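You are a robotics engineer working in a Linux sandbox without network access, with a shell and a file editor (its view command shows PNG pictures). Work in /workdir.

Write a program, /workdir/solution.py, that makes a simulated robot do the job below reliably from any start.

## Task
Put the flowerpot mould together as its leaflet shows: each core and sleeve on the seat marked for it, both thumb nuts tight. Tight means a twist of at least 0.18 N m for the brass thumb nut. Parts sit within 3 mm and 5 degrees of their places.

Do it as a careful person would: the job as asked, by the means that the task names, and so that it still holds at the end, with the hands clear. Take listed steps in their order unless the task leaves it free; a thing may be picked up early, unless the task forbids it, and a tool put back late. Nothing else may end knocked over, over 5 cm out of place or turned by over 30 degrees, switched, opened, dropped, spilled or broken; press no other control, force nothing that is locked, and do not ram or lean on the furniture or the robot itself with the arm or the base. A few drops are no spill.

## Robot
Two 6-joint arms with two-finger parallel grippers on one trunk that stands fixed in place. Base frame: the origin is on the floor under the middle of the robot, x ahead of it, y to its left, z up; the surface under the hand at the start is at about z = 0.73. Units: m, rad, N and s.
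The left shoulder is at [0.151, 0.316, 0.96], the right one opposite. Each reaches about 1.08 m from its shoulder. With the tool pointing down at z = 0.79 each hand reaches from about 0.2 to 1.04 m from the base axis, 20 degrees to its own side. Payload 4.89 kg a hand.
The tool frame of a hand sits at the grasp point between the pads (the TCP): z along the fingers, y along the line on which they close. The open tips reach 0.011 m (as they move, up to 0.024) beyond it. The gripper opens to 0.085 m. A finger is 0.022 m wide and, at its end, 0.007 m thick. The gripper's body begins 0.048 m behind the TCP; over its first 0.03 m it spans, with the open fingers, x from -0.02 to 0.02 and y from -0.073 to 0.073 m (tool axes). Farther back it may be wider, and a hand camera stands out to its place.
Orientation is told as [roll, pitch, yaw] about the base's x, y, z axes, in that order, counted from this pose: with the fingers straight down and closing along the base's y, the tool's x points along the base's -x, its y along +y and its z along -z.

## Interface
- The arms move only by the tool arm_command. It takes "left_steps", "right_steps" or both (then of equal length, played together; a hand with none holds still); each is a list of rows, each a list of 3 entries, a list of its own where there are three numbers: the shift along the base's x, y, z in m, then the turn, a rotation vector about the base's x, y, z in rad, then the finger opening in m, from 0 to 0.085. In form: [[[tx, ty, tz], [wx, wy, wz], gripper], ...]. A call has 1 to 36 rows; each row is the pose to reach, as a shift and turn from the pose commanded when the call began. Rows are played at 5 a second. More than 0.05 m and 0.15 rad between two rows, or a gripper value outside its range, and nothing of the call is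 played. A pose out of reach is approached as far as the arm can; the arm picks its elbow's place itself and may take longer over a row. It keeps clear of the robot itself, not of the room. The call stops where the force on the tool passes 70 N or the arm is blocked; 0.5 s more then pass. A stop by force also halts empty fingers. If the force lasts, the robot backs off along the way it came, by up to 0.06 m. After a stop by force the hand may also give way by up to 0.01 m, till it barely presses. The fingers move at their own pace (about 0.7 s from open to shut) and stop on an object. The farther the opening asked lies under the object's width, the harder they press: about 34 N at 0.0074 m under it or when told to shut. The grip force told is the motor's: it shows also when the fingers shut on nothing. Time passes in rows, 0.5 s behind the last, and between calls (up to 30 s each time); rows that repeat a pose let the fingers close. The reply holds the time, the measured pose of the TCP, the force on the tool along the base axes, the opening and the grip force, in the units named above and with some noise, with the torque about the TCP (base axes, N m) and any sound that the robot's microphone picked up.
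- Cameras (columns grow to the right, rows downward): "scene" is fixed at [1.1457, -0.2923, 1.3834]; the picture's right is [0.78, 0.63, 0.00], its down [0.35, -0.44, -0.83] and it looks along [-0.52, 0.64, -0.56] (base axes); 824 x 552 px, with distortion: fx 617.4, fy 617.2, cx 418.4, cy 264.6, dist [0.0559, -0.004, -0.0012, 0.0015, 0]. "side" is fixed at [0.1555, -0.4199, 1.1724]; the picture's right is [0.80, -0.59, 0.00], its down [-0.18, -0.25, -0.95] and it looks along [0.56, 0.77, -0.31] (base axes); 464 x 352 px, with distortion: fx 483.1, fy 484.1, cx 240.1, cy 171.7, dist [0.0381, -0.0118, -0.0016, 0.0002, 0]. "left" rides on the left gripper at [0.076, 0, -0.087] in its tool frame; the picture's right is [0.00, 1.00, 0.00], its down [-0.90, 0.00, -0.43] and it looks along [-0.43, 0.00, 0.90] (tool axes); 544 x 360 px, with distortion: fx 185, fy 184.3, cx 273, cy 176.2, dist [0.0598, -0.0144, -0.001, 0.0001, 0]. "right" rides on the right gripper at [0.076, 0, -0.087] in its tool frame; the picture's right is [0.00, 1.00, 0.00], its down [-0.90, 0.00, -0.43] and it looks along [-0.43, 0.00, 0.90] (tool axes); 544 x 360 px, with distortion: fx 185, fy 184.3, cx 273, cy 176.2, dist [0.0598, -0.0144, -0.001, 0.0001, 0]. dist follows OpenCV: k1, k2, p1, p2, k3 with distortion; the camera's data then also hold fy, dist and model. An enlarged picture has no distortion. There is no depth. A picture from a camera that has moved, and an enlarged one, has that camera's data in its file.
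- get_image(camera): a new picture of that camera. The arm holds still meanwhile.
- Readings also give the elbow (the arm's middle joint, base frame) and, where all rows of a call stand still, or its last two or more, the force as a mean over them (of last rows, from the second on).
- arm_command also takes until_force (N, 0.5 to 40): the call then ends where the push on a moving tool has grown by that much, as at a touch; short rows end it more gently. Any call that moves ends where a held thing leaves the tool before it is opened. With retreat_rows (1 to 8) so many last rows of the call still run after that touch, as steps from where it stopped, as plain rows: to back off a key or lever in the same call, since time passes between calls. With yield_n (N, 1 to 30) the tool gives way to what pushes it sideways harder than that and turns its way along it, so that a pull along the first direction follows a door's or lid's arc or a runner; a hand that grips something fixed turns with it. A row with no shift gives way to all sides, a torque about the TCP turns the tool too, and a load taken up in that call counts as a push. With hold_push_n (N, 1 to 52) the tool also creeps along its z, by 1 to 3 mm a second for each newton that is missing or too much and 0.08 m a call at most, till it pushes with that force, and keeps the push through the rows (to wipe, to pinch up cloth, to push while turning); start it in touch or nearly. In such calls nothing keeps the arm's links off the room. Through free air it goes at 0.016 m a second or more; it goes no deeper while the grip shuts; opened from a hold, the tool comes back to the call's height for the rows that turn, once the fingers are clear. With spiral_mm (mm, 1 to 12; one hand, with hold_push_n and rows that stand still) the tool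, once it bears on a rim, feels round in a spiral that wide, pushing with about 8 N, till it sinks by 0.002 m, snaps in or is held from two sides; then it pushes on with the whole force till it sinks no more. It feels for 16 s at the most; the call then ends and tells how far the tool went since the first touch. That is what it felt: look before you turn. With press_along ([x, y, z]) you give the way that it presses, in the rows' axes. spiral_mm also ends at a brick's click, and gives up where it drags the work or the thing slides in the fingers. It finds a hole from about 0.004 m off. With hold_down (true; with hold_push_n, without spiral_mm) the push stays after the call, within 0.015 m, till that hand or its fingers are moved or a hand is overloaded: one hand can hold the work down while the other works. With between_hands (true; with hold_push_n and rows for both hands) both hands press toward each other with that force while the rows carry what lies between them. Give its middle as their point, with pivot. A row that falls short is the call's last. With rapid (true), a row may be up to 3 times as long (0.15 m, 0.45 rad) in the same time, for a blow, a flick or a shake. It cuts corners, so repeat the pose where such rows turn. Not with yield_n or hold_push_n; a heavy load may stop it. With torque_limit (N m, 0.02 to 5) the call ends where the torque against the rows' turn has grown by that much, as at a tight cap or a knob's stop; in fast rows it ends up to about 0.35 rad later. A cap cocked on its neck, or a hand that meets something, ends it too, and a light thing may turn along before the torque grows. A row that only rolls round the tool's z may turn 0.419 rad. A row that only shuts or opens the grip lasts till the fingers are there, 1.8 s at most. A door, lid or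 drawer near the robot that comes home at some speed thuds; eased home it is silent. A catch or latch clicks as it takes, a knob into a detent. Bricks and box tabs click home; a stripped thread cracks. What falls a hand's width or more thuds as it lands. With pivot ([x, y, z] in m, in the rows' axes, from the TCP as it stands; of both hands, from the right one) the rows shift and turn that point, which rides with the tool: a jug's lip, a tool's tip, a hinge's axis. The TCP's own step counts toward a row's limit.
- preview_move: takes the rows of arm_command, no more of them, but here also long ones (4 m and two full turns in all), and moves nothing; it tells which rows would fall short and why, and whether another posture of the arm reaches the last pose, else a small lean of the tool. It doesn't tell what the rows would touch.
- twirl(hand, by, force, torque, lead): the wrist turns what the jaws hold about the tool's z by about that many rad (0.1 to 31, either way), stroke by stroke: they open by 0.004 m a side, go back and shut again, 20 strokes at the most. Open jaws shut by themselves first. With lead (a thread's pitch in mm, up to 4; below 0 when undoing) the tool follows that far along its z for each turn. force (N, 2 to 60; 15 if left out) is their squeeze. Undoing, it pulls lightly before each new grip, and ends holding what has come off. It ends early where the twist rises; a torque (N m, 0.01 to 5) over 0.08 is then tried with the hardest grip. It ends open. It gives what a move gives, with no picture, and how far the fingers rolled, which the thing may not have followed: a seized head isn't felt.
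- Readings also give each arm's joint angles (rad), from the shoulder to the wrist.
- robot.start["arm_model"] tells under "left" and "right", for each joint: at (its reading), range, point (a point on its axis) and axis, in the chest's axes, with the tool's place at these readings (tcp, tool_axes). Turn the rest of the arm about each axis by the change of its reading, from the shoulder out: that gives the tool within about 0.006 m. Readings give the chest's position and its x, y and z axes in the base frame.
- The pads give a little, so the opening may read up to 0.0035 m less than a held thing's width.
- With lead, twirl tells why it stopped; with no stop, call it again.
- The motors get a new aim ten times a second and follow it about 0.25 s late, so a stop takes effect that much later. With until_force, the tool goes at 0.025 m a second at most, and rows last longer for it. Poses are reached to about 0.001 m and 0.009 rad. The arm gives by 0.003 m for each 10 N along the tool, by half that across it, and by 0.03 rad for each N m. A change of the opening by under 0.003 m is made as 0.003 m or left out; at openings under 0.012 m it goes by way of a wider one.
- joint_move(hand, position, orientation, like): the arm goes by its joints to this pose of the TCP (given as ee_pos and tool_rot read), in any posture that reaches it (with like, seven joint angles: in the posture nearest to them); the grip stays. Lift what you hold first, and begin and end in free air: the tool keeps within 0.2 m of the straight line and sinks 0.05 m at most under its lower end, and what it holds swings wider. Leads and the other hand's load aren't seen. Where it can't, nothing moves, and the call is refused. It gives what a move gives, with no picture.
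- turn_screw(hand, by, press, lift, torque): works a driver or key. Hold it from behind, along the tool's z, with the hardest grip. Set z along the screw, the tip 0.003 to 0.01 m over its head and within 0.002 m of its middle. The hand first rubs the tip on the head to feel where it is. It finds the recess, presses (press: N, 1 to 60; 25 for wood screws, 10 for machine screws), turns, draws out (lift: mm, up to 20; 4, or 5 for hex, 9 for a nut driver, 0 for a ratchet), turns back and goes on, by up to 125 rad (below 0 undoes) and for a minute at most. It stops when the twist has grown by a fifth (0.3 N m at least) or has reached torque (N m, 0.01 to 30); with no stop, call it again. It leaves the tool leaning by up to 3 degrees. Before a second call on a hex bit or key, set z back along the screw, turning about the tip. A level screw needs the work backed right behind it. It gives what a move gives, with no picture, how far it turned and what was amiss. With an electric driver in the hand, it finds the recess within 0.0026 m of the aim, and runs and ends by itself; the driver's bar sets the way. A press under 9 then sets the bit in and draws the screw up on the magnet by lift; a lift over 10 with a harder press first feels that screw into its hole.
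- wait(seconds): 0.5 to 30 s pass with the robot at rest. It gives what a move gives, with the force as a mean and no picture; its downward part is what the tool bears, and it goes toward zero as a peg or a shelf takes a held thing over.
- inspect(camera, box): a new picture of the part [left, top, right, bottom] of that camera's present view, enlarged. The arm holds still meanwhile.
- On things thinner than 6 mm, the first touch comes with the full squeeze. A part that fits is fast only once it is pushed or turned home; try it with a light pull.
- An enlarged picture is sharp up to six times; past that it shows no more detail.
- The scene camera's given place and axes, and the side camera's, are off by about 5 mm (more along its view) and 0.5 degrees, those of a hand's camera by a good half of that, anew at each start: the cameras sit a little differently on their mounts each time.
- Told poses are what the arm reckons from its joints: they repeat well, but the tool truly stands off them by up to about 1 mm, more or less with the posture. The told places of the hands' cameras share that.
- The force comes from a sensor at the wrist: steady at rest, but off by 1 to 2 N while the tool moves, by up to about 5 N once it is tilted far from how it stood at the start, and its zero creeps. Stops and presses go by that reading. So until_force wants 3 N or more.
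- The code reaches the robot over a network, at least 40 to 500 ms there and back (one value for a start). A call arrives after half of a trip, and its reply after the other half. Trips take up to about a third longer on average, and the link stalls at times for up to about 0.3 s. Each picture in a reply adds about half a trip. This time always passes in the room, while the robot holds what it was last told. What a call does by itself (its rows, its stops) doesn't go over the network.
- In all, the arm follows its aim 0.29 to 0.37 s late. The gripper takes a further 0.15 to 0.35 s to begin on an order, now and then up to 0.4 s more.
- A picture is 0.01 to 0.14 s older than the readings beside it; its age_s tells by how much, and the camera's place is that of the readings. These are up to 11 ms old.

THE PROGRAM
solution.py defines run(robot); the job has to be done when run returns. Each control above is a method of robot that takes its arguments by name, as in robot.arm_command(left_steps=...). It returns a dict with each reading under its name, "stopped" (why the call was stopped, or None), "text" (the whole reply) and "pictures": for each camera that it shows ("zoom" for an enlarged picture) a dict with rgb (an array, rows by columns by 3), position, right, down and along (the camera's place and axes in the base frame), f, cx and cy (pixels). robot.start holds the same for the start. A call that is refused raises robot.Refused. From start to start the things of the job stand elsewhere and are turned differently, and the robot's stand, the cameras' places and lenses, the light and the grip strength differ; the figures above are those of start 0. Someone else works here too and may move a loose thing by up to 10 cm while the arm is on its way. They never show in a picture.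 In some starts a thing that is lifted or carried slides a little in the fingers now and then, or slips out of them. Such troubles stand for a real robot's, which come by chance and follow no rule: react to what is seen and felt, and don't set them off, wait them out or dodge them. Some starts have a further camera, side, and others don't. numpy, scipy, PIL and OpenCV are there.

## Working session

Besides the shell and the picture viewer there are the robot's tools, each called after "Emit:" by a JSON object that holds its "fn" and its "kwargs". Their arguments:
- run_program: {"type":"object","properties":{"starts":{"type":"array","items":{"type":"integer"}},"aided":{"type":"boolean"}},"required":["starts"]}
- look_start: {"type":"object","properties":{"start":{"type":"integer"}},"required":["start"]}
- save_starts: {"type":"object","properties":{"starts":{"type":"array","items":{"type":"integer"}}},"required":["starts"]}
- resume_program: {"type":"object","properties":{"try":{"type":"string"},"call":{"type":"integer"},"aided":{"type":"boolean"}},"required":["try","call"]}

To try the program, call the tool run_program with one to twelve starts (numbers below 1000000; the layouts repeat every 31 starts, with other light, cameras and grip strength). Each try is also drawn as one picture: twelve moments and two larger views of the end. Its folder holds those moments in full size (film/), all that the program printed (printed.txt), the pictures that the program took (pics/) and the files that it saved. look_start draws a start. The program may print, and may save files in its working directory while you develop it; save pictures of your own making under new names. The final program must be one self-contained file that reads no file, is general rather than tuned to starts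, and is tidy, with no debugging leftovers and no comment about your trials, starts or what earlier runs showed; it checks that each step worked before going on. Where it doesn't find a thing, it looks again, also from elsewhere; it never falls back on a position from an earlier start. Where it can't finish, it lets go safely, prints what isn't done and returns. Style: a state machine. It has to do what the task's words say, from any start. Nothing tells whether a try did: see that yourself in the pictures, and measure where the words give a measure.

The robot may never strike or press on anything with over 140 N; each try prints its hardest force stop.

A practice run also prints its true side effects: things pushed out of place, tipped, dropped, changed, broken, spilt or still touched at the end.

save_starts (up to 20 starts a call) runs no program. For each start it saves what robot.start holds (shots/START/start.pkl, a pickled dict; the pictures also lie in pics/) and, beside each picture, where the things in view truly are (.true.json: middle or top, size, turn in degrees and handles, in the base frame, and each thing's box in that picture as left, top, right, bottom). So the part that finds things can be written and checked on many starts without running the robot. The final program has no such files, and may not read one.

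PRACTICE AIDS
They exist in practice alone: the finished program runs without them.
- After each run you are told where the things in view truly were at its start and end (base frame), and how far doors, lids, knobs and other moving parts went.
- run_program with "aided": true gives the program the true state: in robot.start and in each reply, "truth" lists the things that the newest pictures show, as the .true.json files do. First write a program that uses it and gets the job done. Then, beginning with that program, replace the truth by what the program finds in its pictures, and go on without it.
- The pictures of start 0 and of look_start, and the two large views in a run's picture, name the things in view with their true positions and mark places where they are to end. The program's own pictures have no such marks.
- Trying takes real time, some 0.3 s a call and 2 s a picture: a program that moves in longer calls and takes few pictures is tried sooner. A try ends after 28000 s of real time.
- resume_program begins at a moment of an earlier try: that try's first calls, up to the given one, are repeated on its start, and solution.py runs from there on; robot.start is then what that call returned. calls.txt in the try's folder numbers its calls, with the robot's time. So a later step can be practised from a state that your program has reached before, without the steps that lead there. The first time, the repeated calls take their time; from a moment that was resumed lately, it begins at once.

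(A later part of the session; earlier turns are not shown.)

```bash
cd /workdir; cat src/60_plan* src/70_hand*
```

```text
# ---------------------------------------------------------------- planning
# A grip is a part as it lies in the tool's frame.

LEANS = np.concatenate([np.arange(-10, 0) * 0.08, np.arange(14) * 0.084])
TURNS = np.arange(24) * np.pi / 12
GRIP_PLAY = (0.016, 0.009)       # how much wider than a part the fingers come down over it
RELEASE_PLAY = 0.008
TIP_GAP = 1.5 * MM               # between the fingertips and what a part rests on
DEEPEST = 5 * MM                 # how far the fingertips reach past the middle of a part's band
LEAST_GAP, GOOD_GAP = 2.5 * MM, 10 * MM
HEADROOM = 0.012
AWKWARD = 100.0                  # the cost of a pose on the way that the arm may not quite reach
WRIST_ALONE = np.zeros((0, 4))


@dataclass
class Grasp:
    pose: np.ndarray
    opening: float
    grip: Part
    rest: float              # the tilt at which the part is to be set aside; None if it goes to its seat


def in_tool(part, pose):
    axes = tool_axes(pose)
    return replace(part, origin=axes.T @ (part.origin - pose[:3]), axes=axes.T @ part.axes)


def in_base(grip, pose):
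    axes = tool_axes(pose)
    return replace(grip, origin=axes @ grip.origin + pose[:3], axes=axes @ grip.axes)


def loaded_shape(grip, opening):
    return np.vstack([hand_shape(opening), np.pad(part_points(grip), ((0, 0), (0, 1)))])


def poses_for(grip, middle, axes, turns):
    """The poses that give a gripped part this middle and these axes, turned about the upright by each of `turns`."""
    roll, lean, yaw = Rotation.from_matrix(axes @ grip.axes.T @ FINGERS_DOWN).as_euler("xyz")
    poses = np.array([(0.0, 0.0, 0.0, roll, lean, wrap(yaw + each)) for each in turns])
    poses[:, :3] = middle - tool_axes(poses) @ grip.middle
    return poses


def tightness(gaps):
    """The cost of a narrow gap; endless where it is too narrow."""
    return np.where(gaps < LEAST_GAP, np.inf, 3 * np.maximum(1 - gaps / GOOD_GAP, 0) ** 2)


def plan_setting(room, grip, seated, now, without=None):
    """The best pose for making a gripped part the `seated` one, and its cost."""
    poses = poses_for(grip, seated.middle, seated.axes, (0.0, np.pi) if grip.kind is BAR else TURNS)
    costs = (tightness(room.clearance(poses, hand_shape(grip.width + RELEASE_PLAY), seated.origin[2], without))
             + 0.15 * np.abs(poses[:, 5] - now[5]) + 0.3 * np.abs(np.cos(poses[:, 5] - room.yaw)))
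    return poses[np.argmin(costs)], costs.min()


def regrip_poses(sort, tilt, yaws):
    """Where the hand needs room to take a part from the origin: from straight above, or leaning to turn it over."""
    ahead, lean = (0.018, min(sort.lying_tilt - 0.65, LEANS[-1])) if tilt else (0.0, 0.0)
    return np.array([(*(rot_z(yaw) @ (ahead, 0.0, 0.024)), 0.0, lean, wrap(yaw)) for yaw in yaws])


def plan_parking(room, grip, tilt, now, without=None):
    """The best pose for resting a gripped part at a tilt on a free spot of the table, and its cost."""
    sort, axes = grip.kind, attitude(tilt, room.yaw)
    spots = np.array([room.point(x, y, -PLATE_HEIGHT)
                      for x in np.arange(-0.22, 0.22, 0.02) for y in np.arange(-0.22, 0.21, 0.02)])
    free = room.gaps(spots, floor=room.table, without=without)
    spots, free = np.pad(spots, ((0, 0), (0, 3)))[free > sort.radius + GOOD_GAP], free[free > sort.radius + GOOD_GAP]
    rise = -lowest(centred(sort, np.zeros(3), axes)) * UP
    poses = (spots[:, None] + poses_for(grip, rise, axes, TURNS)).reshape(-1, 6)
    later = (spots[:, None] + regrip_poses(sort, tilt, room.yaw + TURNS)).reshape(-1, 6)
    costs = (np.repeat(3 * np.linalg.norm((spots - now)[:, :2], axis=1) + 30 * np.maximum(0.06 - free, 0), len(TURNS))
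             + 0.1 * np.abs(poses[:, 5] - now[5])
             + tightness(room.clearance(poses, WRIST_ALONE) - 2 * MM) + tightness(room.clearance(later, WRIST_ALONE) - 6 * MM))
    loaded, empty = loaded_shape(grip, grip.width + RELEASE_PLAY), hand_shape(2 * sort.radius + GRIP_PLAY[0])
    best, least = None, np.inf
    for some in np.array_split(np.argsort(costs), len(costs) // 100)[:20]:
        if costs[some[0]] + 0.4 >= least:
            break
        total = (costs[some] + tightness(room.clearance(poses[some], loaded, room.table, without))
                 + tightness(room.clearance(later[some], empty, room.table, without) - 2 * MM))
        if total.min() < least:
            best, least = poses[some[np.argmin(total)]], total.min()
    return best, least


def pad_grips(sort, axes, floors, offset):
    """Ways to hold a part that has these axes in the tool's frame, each after its cost.

    The fingertips stay above the `floors`, planes given as (normal, height) in the part's frame.
    """
    if abs(axes[1, 2]) > 0.5:
        hold, line = (sort.height - sort.peg) / 2 * UP, 3 * MM * axes[:, 1]
    else:
        hold, line = np.array([offset, 0.0, sort.band.mean()]), np.ptp(sort.band) / 2 * axes[:, 2]
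    grip = Part(sort, np.zeros(3), axes)
    x = np.arange(-8, 9) * 1.5 * MM
    depth = np.full(len(x), DEEPEST)
    for normal, height in floors:
        up = axes @ normal
        sunk = x * up[0] + PAD_HALF * abs(up[0]) + (grip.width / 2 + 0.015) * abs(up[1])
        depth = np.minimum(depth, (hold @ normal - height - TIP_GAP - sunk) / -up[2])
    x, depth = np.tile(x, 2), np.append(depth, depth - 3 * MM)
    along = np.linspace(-1, 1, 15)[:, None]
    covered = 2 * np.linalg.norm(line) * np.mean(np.clip((PAD_HALF - np.abs(x + along * line[0])) / (5 * MM), 0, 1)
                                                 * np.clip((depth - along * line[2]) / (2 * MM), 0, 1), 0)
    costs = np.where(covered > 1.5 * MM, 3 * MM / (covered + 1e-9) + 20 * np.abs(x) - 20 * depth, np.inf)
    origins = np.stack([x, 0 * x, finger_reach(grip.width) - depth], 1) - axes @ hold
    origins[:, 1] = -grip.span.mean()
    best = np.argmin(costs)
    return [(costs[k] + 0.7 * (k != best), replace(grip, origin=origins[k]))
            for k in range(len(x)) if np.isfinite(costs[k]) and (k - best) % 17 in (0, 2, 15, 4, 13)]


def strain(lean):
    return abs(lean) + 0.5 * lean ** 2


def possible_grips(part, floor):
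    """All ways to hold a part as (cost, grip, rest); the nearer that brings it to its seat, the cheaper."""
    sort, options = part.kind, []
    sides = [0.0] if part.upright and sort is not BAR else [0.0, np.pi]
    if sort is not BAR and abs(part.axes[2, 2]) < 0.45:
        sides += [np.pi / 2, -np.pi / 2]
    offsets = (0.0, 0.025, -0.025, 0.05, -0.05, 0.065, -0.065) if sort is BAR else (0.0,)
    for side, lean in product(sides, LEANS):
        axes = tool_axes([0, 0, 0, 0, lean, side]).T @ attitude(0.0 if sort is BAR else part.tilt, 0.0)
        rests = {None: 0.0, 0.0: 3.0}
        if abs(axes[1, 2]) > 0.5:
            rests = {part.tilt: 13.0}
        elif sort is not BAR and not part.upright:
            rests.update({sort.lying_tilt: 12.0, np.pi: 24.0})
        for (rest, cost), offset in product(rests.items(), offsets):
            resting = Part(sort, np.zeros(3), attitude(rest or 0.0, 0.0))
            up = axes @ resting.axes[2]
            next_lean = np.arctan2(up[0], -up[2])
            unfit = rest is None and (abs(offset) > 0.035 or (sort is NUT and abs(next_lean) > 0.05))
            if LEANS[0] - 0.01 < next_lean < LEANS[-1] + 0.01 and not unfit:
                floors = [(part.axes[2], floor - part.origin[2]),
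                          (resting.axes[2], 0.0 if rest is None else lowest(resting))]
                cost += strain(lean) + strain(next_lean) + 15 * abs(offset) + 0.5 * (lean < -0.65)
                options += [(cost + more, grip, rest) for more, grip in pad_grips(sort, axes, floors, offset)]
    return options


def plan_grasp(room, part, seated, now):
    """The best Grasp for a part, or None."""
    floor = room.floor(part)
    lying = part.kind is not BAR and abs(part.axes[2, 2]) < 0.999
    ends = [part, part.end_for_end()] if lying and part.kind is SPACER else [part]
    options = sorted(((cost + 8 * abs(roll), grip, rest, end.axes @ rot_z(roll))
                      for end, roll in product(ends, (0.0, -0.2, 0.2, -0.35, 0.35) if lying else (0.0,))
                      for cost, grip, rest in possible_grips(replace(end, axes=end.axes @ rot_z(roll)), floor)),
                     key=lambda option: option[0])
    turns = (0.0,) if lying or part.kind is BAR else np.append(TURNS, TURNS + TURNS[1] / 2) + room.yaw - part.yaw
    best, least, parking = None, np.inf, {}
    for cost, grip, rest, axes in options:
        if cost >= least:
            break
        poses = poses_for(grip, part.middle, axes, turns)
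        if room.clearance(poses, WRIST_ALONE).max() < LEAST_GAP:
            continue
        costs = np.array([cost + 0.5 * narrow + 0.03 * np.abs(poses[:, 5] - now[5])
                          + tightness(room.clearance(poses, hand_shape(grip.width + play), floor, part))
                          for narrow, play in enumerate(GRIP_PLAY)])
        if costs.min() < least:
            costs[:, room.clearance(poses, hand_shape(grip.width), floor, part) < LEAST_GAP] = np.inf
        if costs.min() >= least:
            continue
        if rest is None:
            setting, more = plan_setting(room, grip, seated, poses[np.argmin(costs.min(0))], part)
            costs += more + 0.15 * (np.abs(poses[:, 5] - setting[5]) - abs(poses[np.argmin(costs.min(0)), 5] - setting[5]))
        else:
            key = (rest, grip.axes.round(3).tobytes())
            if key not in parking:
                parking[key] = plan_parking(room, grip, rest, poses[0], part)[1]
            costs += parking[key] / 2
        if costs.min() < least:
            narrow, k = np.unravel_index(np.argmin(costs), costs.shape)
            best, least = Grasp(poses[k], grip.width + GRIP_PLAY[narrow], grip, rest), costs.min()
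    return best


def plan_nudge(room, part):
    """The poses from and to which the shut fingers best push a part into the open, or None."""
    def cramped(push):
        point = foot + push
        near = 0.04 + part.kind.radius - room.gaps(point[None], floor=floor, without=part)[0]
        return 30 * max(near, 0.0) + 8 * np.linalg.norm(np.maximum(np.abs(room.local(point)[:2]) - 0.1, 0.0))

    floor, points, shut = room.floor(part), part_points(part), hand_shape(0.0)
    foot = np.append(part.middle[:2], floor)
    aside, lean, yaw = np.array(list(product((0.0, -4 * MM, 4 * MM), (-0.4, 0.0, 0.3, 0.6, 0.9), TURNS[::2]))).T
    tips = np.column_stack([np.zeros((len(yaw), 4)), lean, wrap(room.yaw + yaw)])
    tips[:, :3] = (foot + np.outer(2 * TIP_GAP + PAD_HALF * np.abs(np.sin(lean)), UP)
                   - finger_reach(0.0) * tool_axes(tips)[..., 2])
    pushes = [length * rot_z(room.yaw + angle)[:, 0] for length, angle in product((0.02, 0.05, 0.09), TURNS)]
    best, least = None, cramped(0 * UP) + 0.8
    for push in sorted(pushes, key=cramped):
        swept = points[:, None] + np.linspace(0.2, 1.0, 8)[:, None] * push
        if cramped(push) >= least or room.gaps(swept, floor=floor, without=part).min() < -3 * MM:
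            continue
        starts = tips + np.outer(aside, np.append(np.cross(UP, unit(push)), np.zeros(3)))
        ends = starts + np.append(push - (part.kind.radius + 7 * MM) * unit(push), np.zeros(3))
        close = np.ones(len(tips), bool)
        while close.any():
            starts[close, :3] -= 3 * MM * unit(push)
            balls, radii, _ = robot_balls(starts[close], shut)
            close[close] = np.min(outside(part_block(part), balls) - radii, 1) < LEAST_GAP
        costs = cramped(push) + 0.2 * strain(lean) + 30 * np.abs(aside)
        for share in (0.0, 1.0, 0.5, 0.25, 0.75, 0.125, 0.375, 0.625, 0.875):
            fit_so_far = costs < least
            if fit_so_far.any():
                gaps = room.clearance((starts + share * (ends - starts))[fit_so_far], shut, floor, part)
                costs[fit_so_far] += 0.05 * tightness(gaps + 1.5 * MM)
        if costs.min() < least:
            best, least = (starts[np.argmin(costs)], ends[np.argmin(costs)]), costs.min()
    return best


def viewing_pose(point, distance, lean, yaw, above=0.3):
    """The pose that has a point `above` rad over the middle of the picture, clear of the fingers."""
    sight = np.array([np.sin(above - CAMERA_PITCH), 0.0, np.cos(above - CAMERA_PITCH)])
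    pose = np.array([0.0, 0.0, 0.0, 0.0, lean, yaw])
    pose[:3] = point - tool_axes(pose) @ (CAMERA + distance * sight)
    return pose


def plan_look(room, point, distance, now, slant=0.0, side=0.0):
    """A clear pose for looking at a point from above, or as near as can be at a `slant` from a `side`."""
    poses = np.array([viewing_pose(point, distance * more, lean, room.yaw + yaw) for more, lean, yaw
                      in product((1.0, 1.3), np.arange(-3, 6) * 0.15, np.arange(-3, 4) * np.pi / 4)])
    sights = poses[:, :3] + tool_axes(poses) @ CAMERA - point
    rays = point + unit(sights)[:, None] * np.arange(0.03, 0.11, 0.01)[:, None]
    costs = (np.linalg.norm(unit(sights) - attitude(slant, side)[:, 2], axis=1)
             + 0.5 * np.linalg.norm(sights, axis=1) / distance + 0.06 * np.abs(poses[:, 5] - now[5])
             + 0.05 * np.abs(np.sin(2 * (poses[:, 5] - room.yaw)))
             + 0.5 * (room.gaps(rays, floor=point[2]).min(1) < 4 * MM))
    costs[room.clearance(poses, hand_shape(WIDE_OPEN)) < GOOD_GAP] = np.inf
    return poses[np.argmin(costs)] if np.isfinite(costs.min()) else None


def poses_between(a, b, step):
    """Evenly spaced poses after `a`, up to `b`."""
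    count = int(max(np.linalg.norm((b - a)[:3]) / step, np.abs((b - a)[3:]).sum() / 0.14)) + 1
    return a + (b - a) * (np.arange(1, count + 1) / count)[:, None]


def poses_along(corners, step):
    return np.vstack([corners[0]] + [poses_between(a, b, step) for a, b in zip(corners[:-1], corners[1:])])


def plan_route(room, start, goal, shape, step, low):
    """The poses of a clear way that rises no more than it must, or None; a `low` one rather goes round things."""
    def via(position, share):
        return np.append(position[:3], start[3:] + share * (goal - start)[3:])

    def wall_gap(poses):
        points, radii, _ = robot_balls(poses, shape)
        return np.min(room.from_walls(points) - radii)

    hub = np.append(room.point(0.03, -0.02)[:2], max(start[2], goal[2]))
    across = np.cross(UP, unit((goal - start)[:3] * (1, 1, 0)))
    level = np.array([1, 1, 1, 0, 0, 1])
    ways = [[], [via(goal, 0)], [via(start, 1)], [via(hub, 0), via(hub, 1)], [via(hub, 0) * level, via(hub, 1) * level]]
    if low:
        ways += [[via(start[:3] + share * (goal - start)[:3] + aside * across, share)]
                 for share, aside in product((0.15, 0.5, 0.85), (-0.08, -0.04, 0.04, 0.08))]
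    needed = min(LEAST_GAP, wall_gap(np.array([start, goal])) - 1 * MM)
    best, least = None, np.inf
    for extra, vias in product((0.0, 0.03, 0.08, 0.16), ways):
        if least < AWKWARD and (extra or not low):
            break
        corners = np.array([start, *vias, goal])
        if low:
            corners[:, 2] = min(start[2], goal[2])
        poses = poses_along(corners, step)
        heights = poses[:, 2] + np.maximum(room.lift_needed(poses, shape, step / 2) + HEADROOM, 0.0) + extra
        if low or np.any(heights > poses[:, 2]):
            heights = maximum_filter1d(heights, 3)
            heights = np.minimum(np.maximum.accumulate(heights), np.maximum.accumulate(heights[::-1])[::-1])
        poses[:, 2] = heights
        poses = poses_along([start, *poses, goal], 1.5 * step)
        poses = poses[1:][np.abs(np.diff(poses, axis=0)).max(1) > 0.1 * MM]
        if not len(poses):
            return poses
        cost = np.sum(poses[:, 2] - room.table) + AWKWARD * np.sum(~posture(poses)[2])
        if cost < min(least, 5 * AWKWARD) and wall_gap(poses) > needed:
            best, least = poses, cost
    return best


# ---------------------------------------------------------------- the hand

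SQUEEZE = 0.008                  # asked opening under a part's width, for the full grip
CEILING = TABLE_GUESS + 0.27     # high enough to be clear of everything
THREAD_LEAD = 1.0                # mm


class Trouble(Exception):
    """Something that did not go as planned."""


class Hand:
    """The left hand: its last readings, its moves and its camera."""

    def __init__(self, robot):
        self.robot = robot
        self.note(robot.start)
        self.asked = WIDE_OPEN
        self.mount = np.zeros(6)
        self.middles = []                    # where held parts were seen along the line of closing
        self.first_picture, self.first_pose = robot.start["pictures"]["left"], self.pose

    @property
    def middle(self):
        return float(np.median(self.middles)) if self.middles else 0.0

    def note(self, reply):
        roll, lean, yaw = reply["left_tool_rot"]
        joints = reply["left_joint angles"]
        unwound = joints[-1] - joints[0]
        self.pose = np.array([*reply["left_ee_pos"], roll, lean, unwound + wrap(yaw - unwound)])
        self.aim = self.pose                 # what the arm is taken to be commanded to
        self.opening = reply["left_opening"]
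        self.stopped = reply["stopped"]

    def holds(self, width):
        return abs(self.opening - width + 1.5 * MM) < 3 * MM

    def is_at(self, pose, shift, angle):
        return np.all(np.abs(self.pose - pose) < (shift,) * 3 + (angle,) * 3)

    def follow(self, poses, **options):
        """Plays poses; tells whether it got through without a stop."""
        for first in range(0, len(poses), 30):
            piece = poses[first:first + 30]
            turns = Rotation.from_matrix(tool_axes(piece) @ tool_axes(self.aim).T).as_rotvec()
            rows = [[shift.tolist(), spin.tolist(), self.asked]
                    for shift, spin in zip(piece[:, :3] - self.aim[:3], turns)]
            self.note(self.robot.arm_command(left_steps=rows + rows[-1:], **options))
            if self.stopped:
                return False
            if self.is_at(piece[-1], 1.5 * MM, 0.012):
                self.aim = piece[-1]
        return True

    def travel(self, poses):
        """A way through free air, where nothing may stop the arm."""
        if not self.follow(poses):
            raise Trouble(self.stopped)

    def move(self, goal, step=0.04):
        if np.abs(goal - self.aim).max() > 0.2 * MM:
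            self.travel(poses_between(self.aim, goal, step))

    def rise(self, by, step):
        self.move(raised(self.aim, np.clip(CEILING - self.aim[2], 0.0, by)), step)

    def settle(self, goal):
        """Goes to a pose and works off the joints' stickiness."""
        self.move(goal)
        for _ in range(4):
            miss = self.pose - goal
            if np.hypot(*miss[:2]) < 0.3 * MM:
                break
            self.aim = self.aim + miss * (0.6, 0.6, 0.0, 0.0, 0.0, 0.0)
            self.travel(goal[None])

    def lower(self, goal, force, gently):
        """Goes down to a pose, slowly near the heights `gently` over it; tells whether something was touched."""
        heights = [self.aim[2] - goal[2]]
        while heights[-1] > 0:
            near = any(-2 * MM < heights[-1] - height < 6 * MM for height in gently)
            heights.append(max(heights[-1] - (1.2 * MM if near else 4 * MM), 0.0))
        return not self.follow(np.array([raised(goal, height) for height in heights]), until_force=force)

    def set_opening(self, opening):
        self.asked = float(np.clip(opening, 0.0, WIDE_OPEN))
        self.follow(self.aim[None])

    def feel_in(self):
        """Presses what it holds down and feels round for the way in."""
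        self.note(self.robot.arm_command(left_steps=[[[0.0] * 3, [0.0] * 3, self.asked]] * 3, hold_push_n=10,
                                         spiral_mm=3, press_along=[0.0, 0.0, -1.0]))

    def screw(self, torque):
        """Turns a nut down, some three turns at a go; tells whether the twist rose to `torque`."""
        self.note(self.robot.twirl(hand="left", by=31, force=20, torque=torque, lead=THREAD_LEAD))
        self.asked = self.opening
        return "torque" in (self.stopped or "")

    def look(self, points):
        """An enlarged picture that just holds the points."""
        first = self.first_picture
        carried = tool_axes(self.pose) @ tool_axes(self.first_pose).T
        camera = {key: carried @ first[key] for key in ("right", "down", "along")}
        camera["position"] = self.pose[:3] + carried @ (first["position"] - self.first_pose[:3])
        pixels = View({**first, **camera}, self.mount).project(points)
        low, high, size = pixels.min(0), pixels.max(0), np.array(first["rgb"].shape[1::-1])
        half = size / 2 * np.clip(np.max((high - low) / size), 1 / 6, 1)
        middle = np.clip((low + high) / 2, half, size - half)
        box = np.round(np.append(middle - half, middle + half)).astype(int).tolist()
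        return View(self.robot.inspect(camera="left", box=box)["pictures"]["zoom"], self.mount)
```

```bash
cd /workdir; sed -n 1,280p src/80_job.py
```

```text
# ---------------------------------------------------------------- the job

@dataclass(eq=False)
class Step:
    kind: Kind
    place: str
    seat: tuple              # in the plate's frame
    entry: float             # height over its seat at which the part meets its counterpart
    layer: int               # each layer covers the one before
    part: Part = None        # set once the part is seen to sit there
    tight: bool = False
    tries: int = 0


def leaflet_steps():
    sizes = ("small", "medium", "large")
    studs = (("left stud", STUD_Y), ("right stud", -STUD_Y))
    clamp = SPACER.height + BAR.height
    cores = [Step(sort, f"{size} seat", (0.0, y, 0.0), sort.peg, 0) for sort, size, y in zip(CORES, sizes, SEATS)]
    return (cores[::-1]
            + [Step(sort, f"{size} seat", (0.0, y, 0.0), inner.height, 1)
               for sort, inner, size, y in zip(SLEEVES, CORES, sizes, SEATS)]
            + [Step(SPACER, stud, (0.0, y, 0.0), STUD_HEIGHT, 1) for stud, y in studs]
            + [Step(BAR, "studs", (0.0, 0.0, SPACER.height), STUD_HEIGHT - SPACER.height, 2)]
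            + [Step(NUT, stud, (0.0, y, clamp), STUD_HEIGHT - clamp, 3) for stud, y in studs]
            + [Step(CUP, f"{size} sleeve's hole", (0.0, y, clamp), CUP.peg, 3) for size, y in zip(sizes, SEATS)])


class State(Enum):
    PARK = auto()
    FIND_PLATE = auto()
    CALIBRATE = auto()
    SURVEY = auto()
    CHOOSE = auto()
    LOCATE = auto()
    SEARCH = auto()
    GRASP = auto()
    NUDGE = auto()
    SET_ASIDE = auto()
    CARRY = auto()
    INSERT = auto()
    TIGHTEN = auto()
    CHECK = auto()
    REVIEW = auto()
    RECOVER = auto()
    RETREAT = auto()
    DONE = auto()


RIGHT_PARK = np.array([0.45, -0.35, 1.08])
BENCH_MIDDLE = np.array([0.59, 0.36, TABLE_GUESS + PLATE_HEIGHT])
OVERVIEWS = ((0.62, 0.33, 1.05, 0.0, 0.44, 0.0), (0.66, 0.25, 1.1, 0.0, 0.3, 0.0), (0.55, 0.35, 1.1, 0.0, 0.2, 0.0))
# Where the camera looks at the plate from: (sideways shift, distance, lean, yaw).
CALIBRATION_VIEWS = ((-0.15, 0.22, 0.25, 0.0), (0.05, 0.22, 0.25, 0.0), (0.0, 0.2, 0.55, -1.57),
                     (0.0, 0.19, 0.0, -1.57), (0.0, 0.2, -0.3, 0.0), (0.0, 0.19, 0.0, 1.57), (0.0, 0.22, 0.3, 2.5))
CORNERS = np.array([(1, 1, 0), (1, -1, 0), (-1, -1, 0), (-1, 1, 0)])
QUARTER_HALF, TILE_HALF = 0.13, 0.07
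# The middles of the squares in which a lost part is looked for, in the plate's frame: on the table, on the mould.
TILES = ([(x, y, 0.002) for x in np.linspace(-0.24, 0.24, 5) for y in np.linspace(-0.32, 0.2, 5)]
         + [(0.0, y, 0.048) for y in (-0.055, 0.055)])
SURE_LEAD, FAINT_LEAD, BORNE_OUT = 0.7, 0.45, 0.5
HOVER = 0.06
NUT_TORQUES = (0.26, 0.26, 0.26, 0.26, 0.23, 0.2)    # lower at last, for fingers that slip on the knurl
MOST_TRIES = 24


class Assembly:
    """The state machine: each state is the method of its name and gives the next state."""

    def __init__(self, robot):
        self.robot = robot
        self.hand = Hand(robot)
        self.steps = leaflet_steps()
        self.room = None
        self.step = self.steps[0]
        self.part = None         # the part in work, as last seen or left; without support it is only a guess
        self.grip = None         # how it lies in the fingers, while it is held
        self.rest = None         # the tilt at which it is to be set aside, if it is

    def run(self):
        state = State.PARK
        while state is not State.DONE:
            self.step.tries += state in (State.LOCATE, State.RECOVER)
            if self.step.tries > MOST_TRIES:
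                state = State.RETREAT
            try:
                state = getattr(self, state.name.lower())()
            except (Trouble, self.robot.Refused) as trouble:
                print(f"{state.name}: {trouble}")
                state = State.DONE if state is State.RETREAT else State.RECOVER

    # ------------------------------------------------------------ what is known

    def loose(self, sort):
        seated = [step.part for step in self.steps]
        return [part for part in self.room.parts if part.kind is sort and part not in seated]

    def open_steps(self, sort):
        return [step for step in self.steps if step.kind is sort and step.part is None]

    def wanted(self):
        return list(dict.fromkeys(step.kind for step in self.steps if step.part is None))

    def seated(self, step):
        """The part of a step as it is to sit."""
        return Part(step.kind, self.room.point(*step.seat), rot_z(self.room.yaw + np.pi / 2), 1.0)

    def sits(self, part, step):
        """Whether a part that was seen completes a step."""
        seated = self.seated(step)
        off = np.linalg.norm(part.origin - seated.origin)
        if part.kind is NUT:
            return part.upright and off < 1.2 * MM and step.tight
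        return part.upright and off < 2.2 * MM and (part.kind is not BAR or abs(wrap(part.yaw - seated.yaw, np.pi)) < 0.03)

    def on_stud(self, part, step):
        return part.kind is NUT and part.upright and flat_distance(part.origin, self.seated(step).origin) < 2 * MM

    def forget(self):
        self.room.parts = [part for part in self.room.parts if part is not self.part]

    def believe(self, part):
        self.forget()
        self.part = part
        self.room.parts.append(part)

    def complete(self):
        self.believe(self.seated(self.step))
        self.step.part = self.part

    def height_over_seat(self):
        return in_base(self.grip, self.hand.pose).origin[2] - self.seated(self.step).origin[2]

    def setting_pose(self):
        pose, cost = plan_setting(self.room, self.grip, self.seated(self.step), self.hand.aim)
        if not np.isfinite(cost):
            raise Trouble(f"no room for this grip at the {self.step.place}")
        return pose

    # ------------------------------------------------------------ moving

    def route(self, goal):
        hand, grip = self.hand, self.grip
        shape, step = (loaded_shape(grip, grip.width), 0.018) if grip else (hand_shape(hand.asked), 0.03)
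        return None if goal is None else plan_route(self.room, hand.aim, goal, shape, step, low=bool(grip))

    def travel(self, goal):
        route = self.route(goal)
        if route is None:
            raise Trouble("no clear way")
        self.hand.travel(route)
        if not self.hand.is_at(goal, 5 * MM, 0.04):
            self.room.shunned.append(goal)
            raise Trouble("the arm fell short")

    def go_look(self, point, distance, slant=0.0, side=np.pi):
        """Takes the camera to where it sees a point; tells whether there was a way."""
        self.hand.asked = WIDE_OPEN
        route = self.route(plan_look(self.room, point, distance, self.hand.aim, slant, self.room.yaw + side))
        if route is not None:
            self.hand.travel(route)
        return route is not None

    def put_down(self):
        """Takes the held part to be standing where it is."""
        part = squared(in_base(self.grip, self.hand.pose))
        self.believe(self.room.rested(part) or part)
        self.grip = None

    def back_off(self, width):
        """Opens the fingers a little wider than `width` and draws them up."""
        self.hand.set_opening(max(self.hand.asked, width + RELEASE_PLAY))
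        self.hand.rise(HOVER, 0.02)

    # ------------------------------------------------------------ seeing

    def look_round(self, centre, half):
        """A picture of the square round a point, with the parts that stand in it."""
        square = centre + half * CORNERS @ self.room.axes.T
        return self.hand.look(np.vstack([square, square + SPACER.height * UP]))

    def look_at(self, part):
        return self.hand.look((part_points(part)[:, None] + 0.01 * CORNERS).reshape(-1, 3))

    def detect(self, view, centre, reach, kinds):
        """Enters the loose parts that a picture shows within `reach` of a point, and gives them."""
        room, found, fresh = self.room, [], []
        for sort in kinds:
            home = room.place(home_of(sort))
            if beside(home, centre) < 1.42 * reach:
                found += filter(room.at_home, find(view, sort, np.append(centre[:2], home[-1]), reach))
        for part in sorted(found, key=lambda part: -part.support):
            rivals = [other for other in room.parts if overlap(part, other)]
            if all(other in self.loose(other.kind) and other not in fresh
                   and (other.kind is part.kind or other.support < part.support) for other in rivals):
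                room.parts = [other for other in room.parts if other not in rivals] + [part]
                fresh.append(part)
        return fresh

    def scan(self, centre, slant):
        """Looks over a quarter of the work area."""
        self.go_look(centre, 0.38, slant)
        self.detect(self.look_round(centre, QUARTER_HALF + 0.06), centre, QUARTER_HALF + 0.01, [BAR])
        for tile in centre + QUARTER_HALF / 2 * CORNERS @ self.room.axes.T:
            self.detect(self.look_round(tile, TILE_HALF + 0.01), tile, TILE_HALF,
                        [sort for sort in self.wanted() if sort is not BAR])

    def leads(self):
        """Where the lost part may be, the likeliest first; it looks round as more are asked for."""
        room, last = self.room, self.part
        sort, beneath = last.kind, np.append(last.middle[:2], room.ground(last.middle) + 0.016)
        yield centred(sort, beneath, last.axes)
        tiles = sorted([beneath] + [room.point(*tile) for tile in TILES], key=lambda tile: flat_distance(tile, beneath))
        for slant in (0.0, 0.5):
            faint = []
            for tile in tiles:
                if not self.go_look(tile, 0.36 - 0.12 * slant, slant):
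                    continue
                view = self.look_round(tile - 0.016 * UP, TILE_HALF + 0.01 + 0.06 * (sort is BAR))
                found = sorted(spot(view, sort, tile, TILE_HALF, partial(room.has_room, sort)), key=lambda p: -p.support)
                yield from (lead for lead in found if lead.support > SURE_LEAD)
                faint += [lead for lead in found if FAINT_LEAD < lead.support <= SURE_LEAD]
            yield from sorted(faint, key=lambda lead: flat_distance(lead.middle, beneath) - lead.support)[:8]

    def examine(self, lead):
        """Looks at a lead from four sides; gives the part as it lies there, or None."""
        room = self.room
        distance, half = (0.28, 0.11) if lead.kind is BAR else (0.2, 0.04)
        views = [self.look_round(lead.middle - 0.016 * UP, half)
                 for side in np.arange(4) * np.pi / 2 if self.go_look(lead.middle, distance, 0.55, side)]
        if len(views) < 2:
            return None
        has_room = partial(room.has_room, lead.kind)
        part = measure(views, lead, has_room)
        part = best_of([part, measure(views, part, has_room)])
        debug('examined', views[0], part, room.local(lead.middle) * 1000, round(lead.support, 2), room.local(part.middle) * 1000, np.degrees(part.tilt))
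        return room.rested(squared(part)) if part.support > {NUT: 0.37, BAR: 0.68}.get(part.kind, BORNE_OUT) else None

    def follow_part(self, grip):
        """Looks at the part that is to be taken and gives the pose that grips it where it is seen."""
        view = self.look_at(self.part)
        seen = confirm(view, self.part)
        debug('close', view, seen or self.part, (seen.origin - self.part.origin) * 1000 if seen else None)
        if seen is None:
            raise Trouble(f"the {grip.kind.name} is not where it was")
        self.believe(seen)
        return poses_for(grip, seen.middle, seen.axes, [0.0])[0]

    def measure_grip(self):
        """Sees how the part lies in the fingers now."""
        part = in_base(self.grip, self.hand.pose)
        view = self.look_at(part)
        part = refine([view], part, [outline_of(part, view)], (2.5, 1.5, 0.8, 0.5), SLIDING if part.kind is BAR else STANDING)
        debug('grip', view, part, (in_tool(part, self.hand.pose).origin - self.grip.origin) * 1000)
        if part.support < 0.4:
            raise Trouble(f"the {part.kind.name} has shifted in the fingers")
        self.grip = in_tool(part, self.hand.pose)
        self.hand.middles.append(self.grip.origin[1])

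    def check_grip(self):
        if not self.hand.holds(self.grip.width):
            raise Trouble(f"the {self.grip.kind.name} is not in the hand")

    def seen_sitting(self, step):
        view = self.look_at(self.seated(step))
        seen = confirm(view, self.seated(step))
        debug('check', view, seen or self.seated(step), (seen.origin - self.seated(step).origin) * 1000 if seen else None)
        return seen is not None and self.sits(seen, step)

    # ------------------------------------------------------------ states

    def park(self):
        """Takes the right hand out of the way."""
        shift = RIGHT_PARK - self.robot.start["right_ee_pos"]
        count = int(np.linalg.norm(shift) / 0.045) + 1
        self.robot.arm_command(right_steps=[[(shift * (k + 1) / count).tolist(), [0.0, 0.0, 0.0], WIDE_OPEN]
                                            for k in range(count)])
        return State.FIND_PLATE
```

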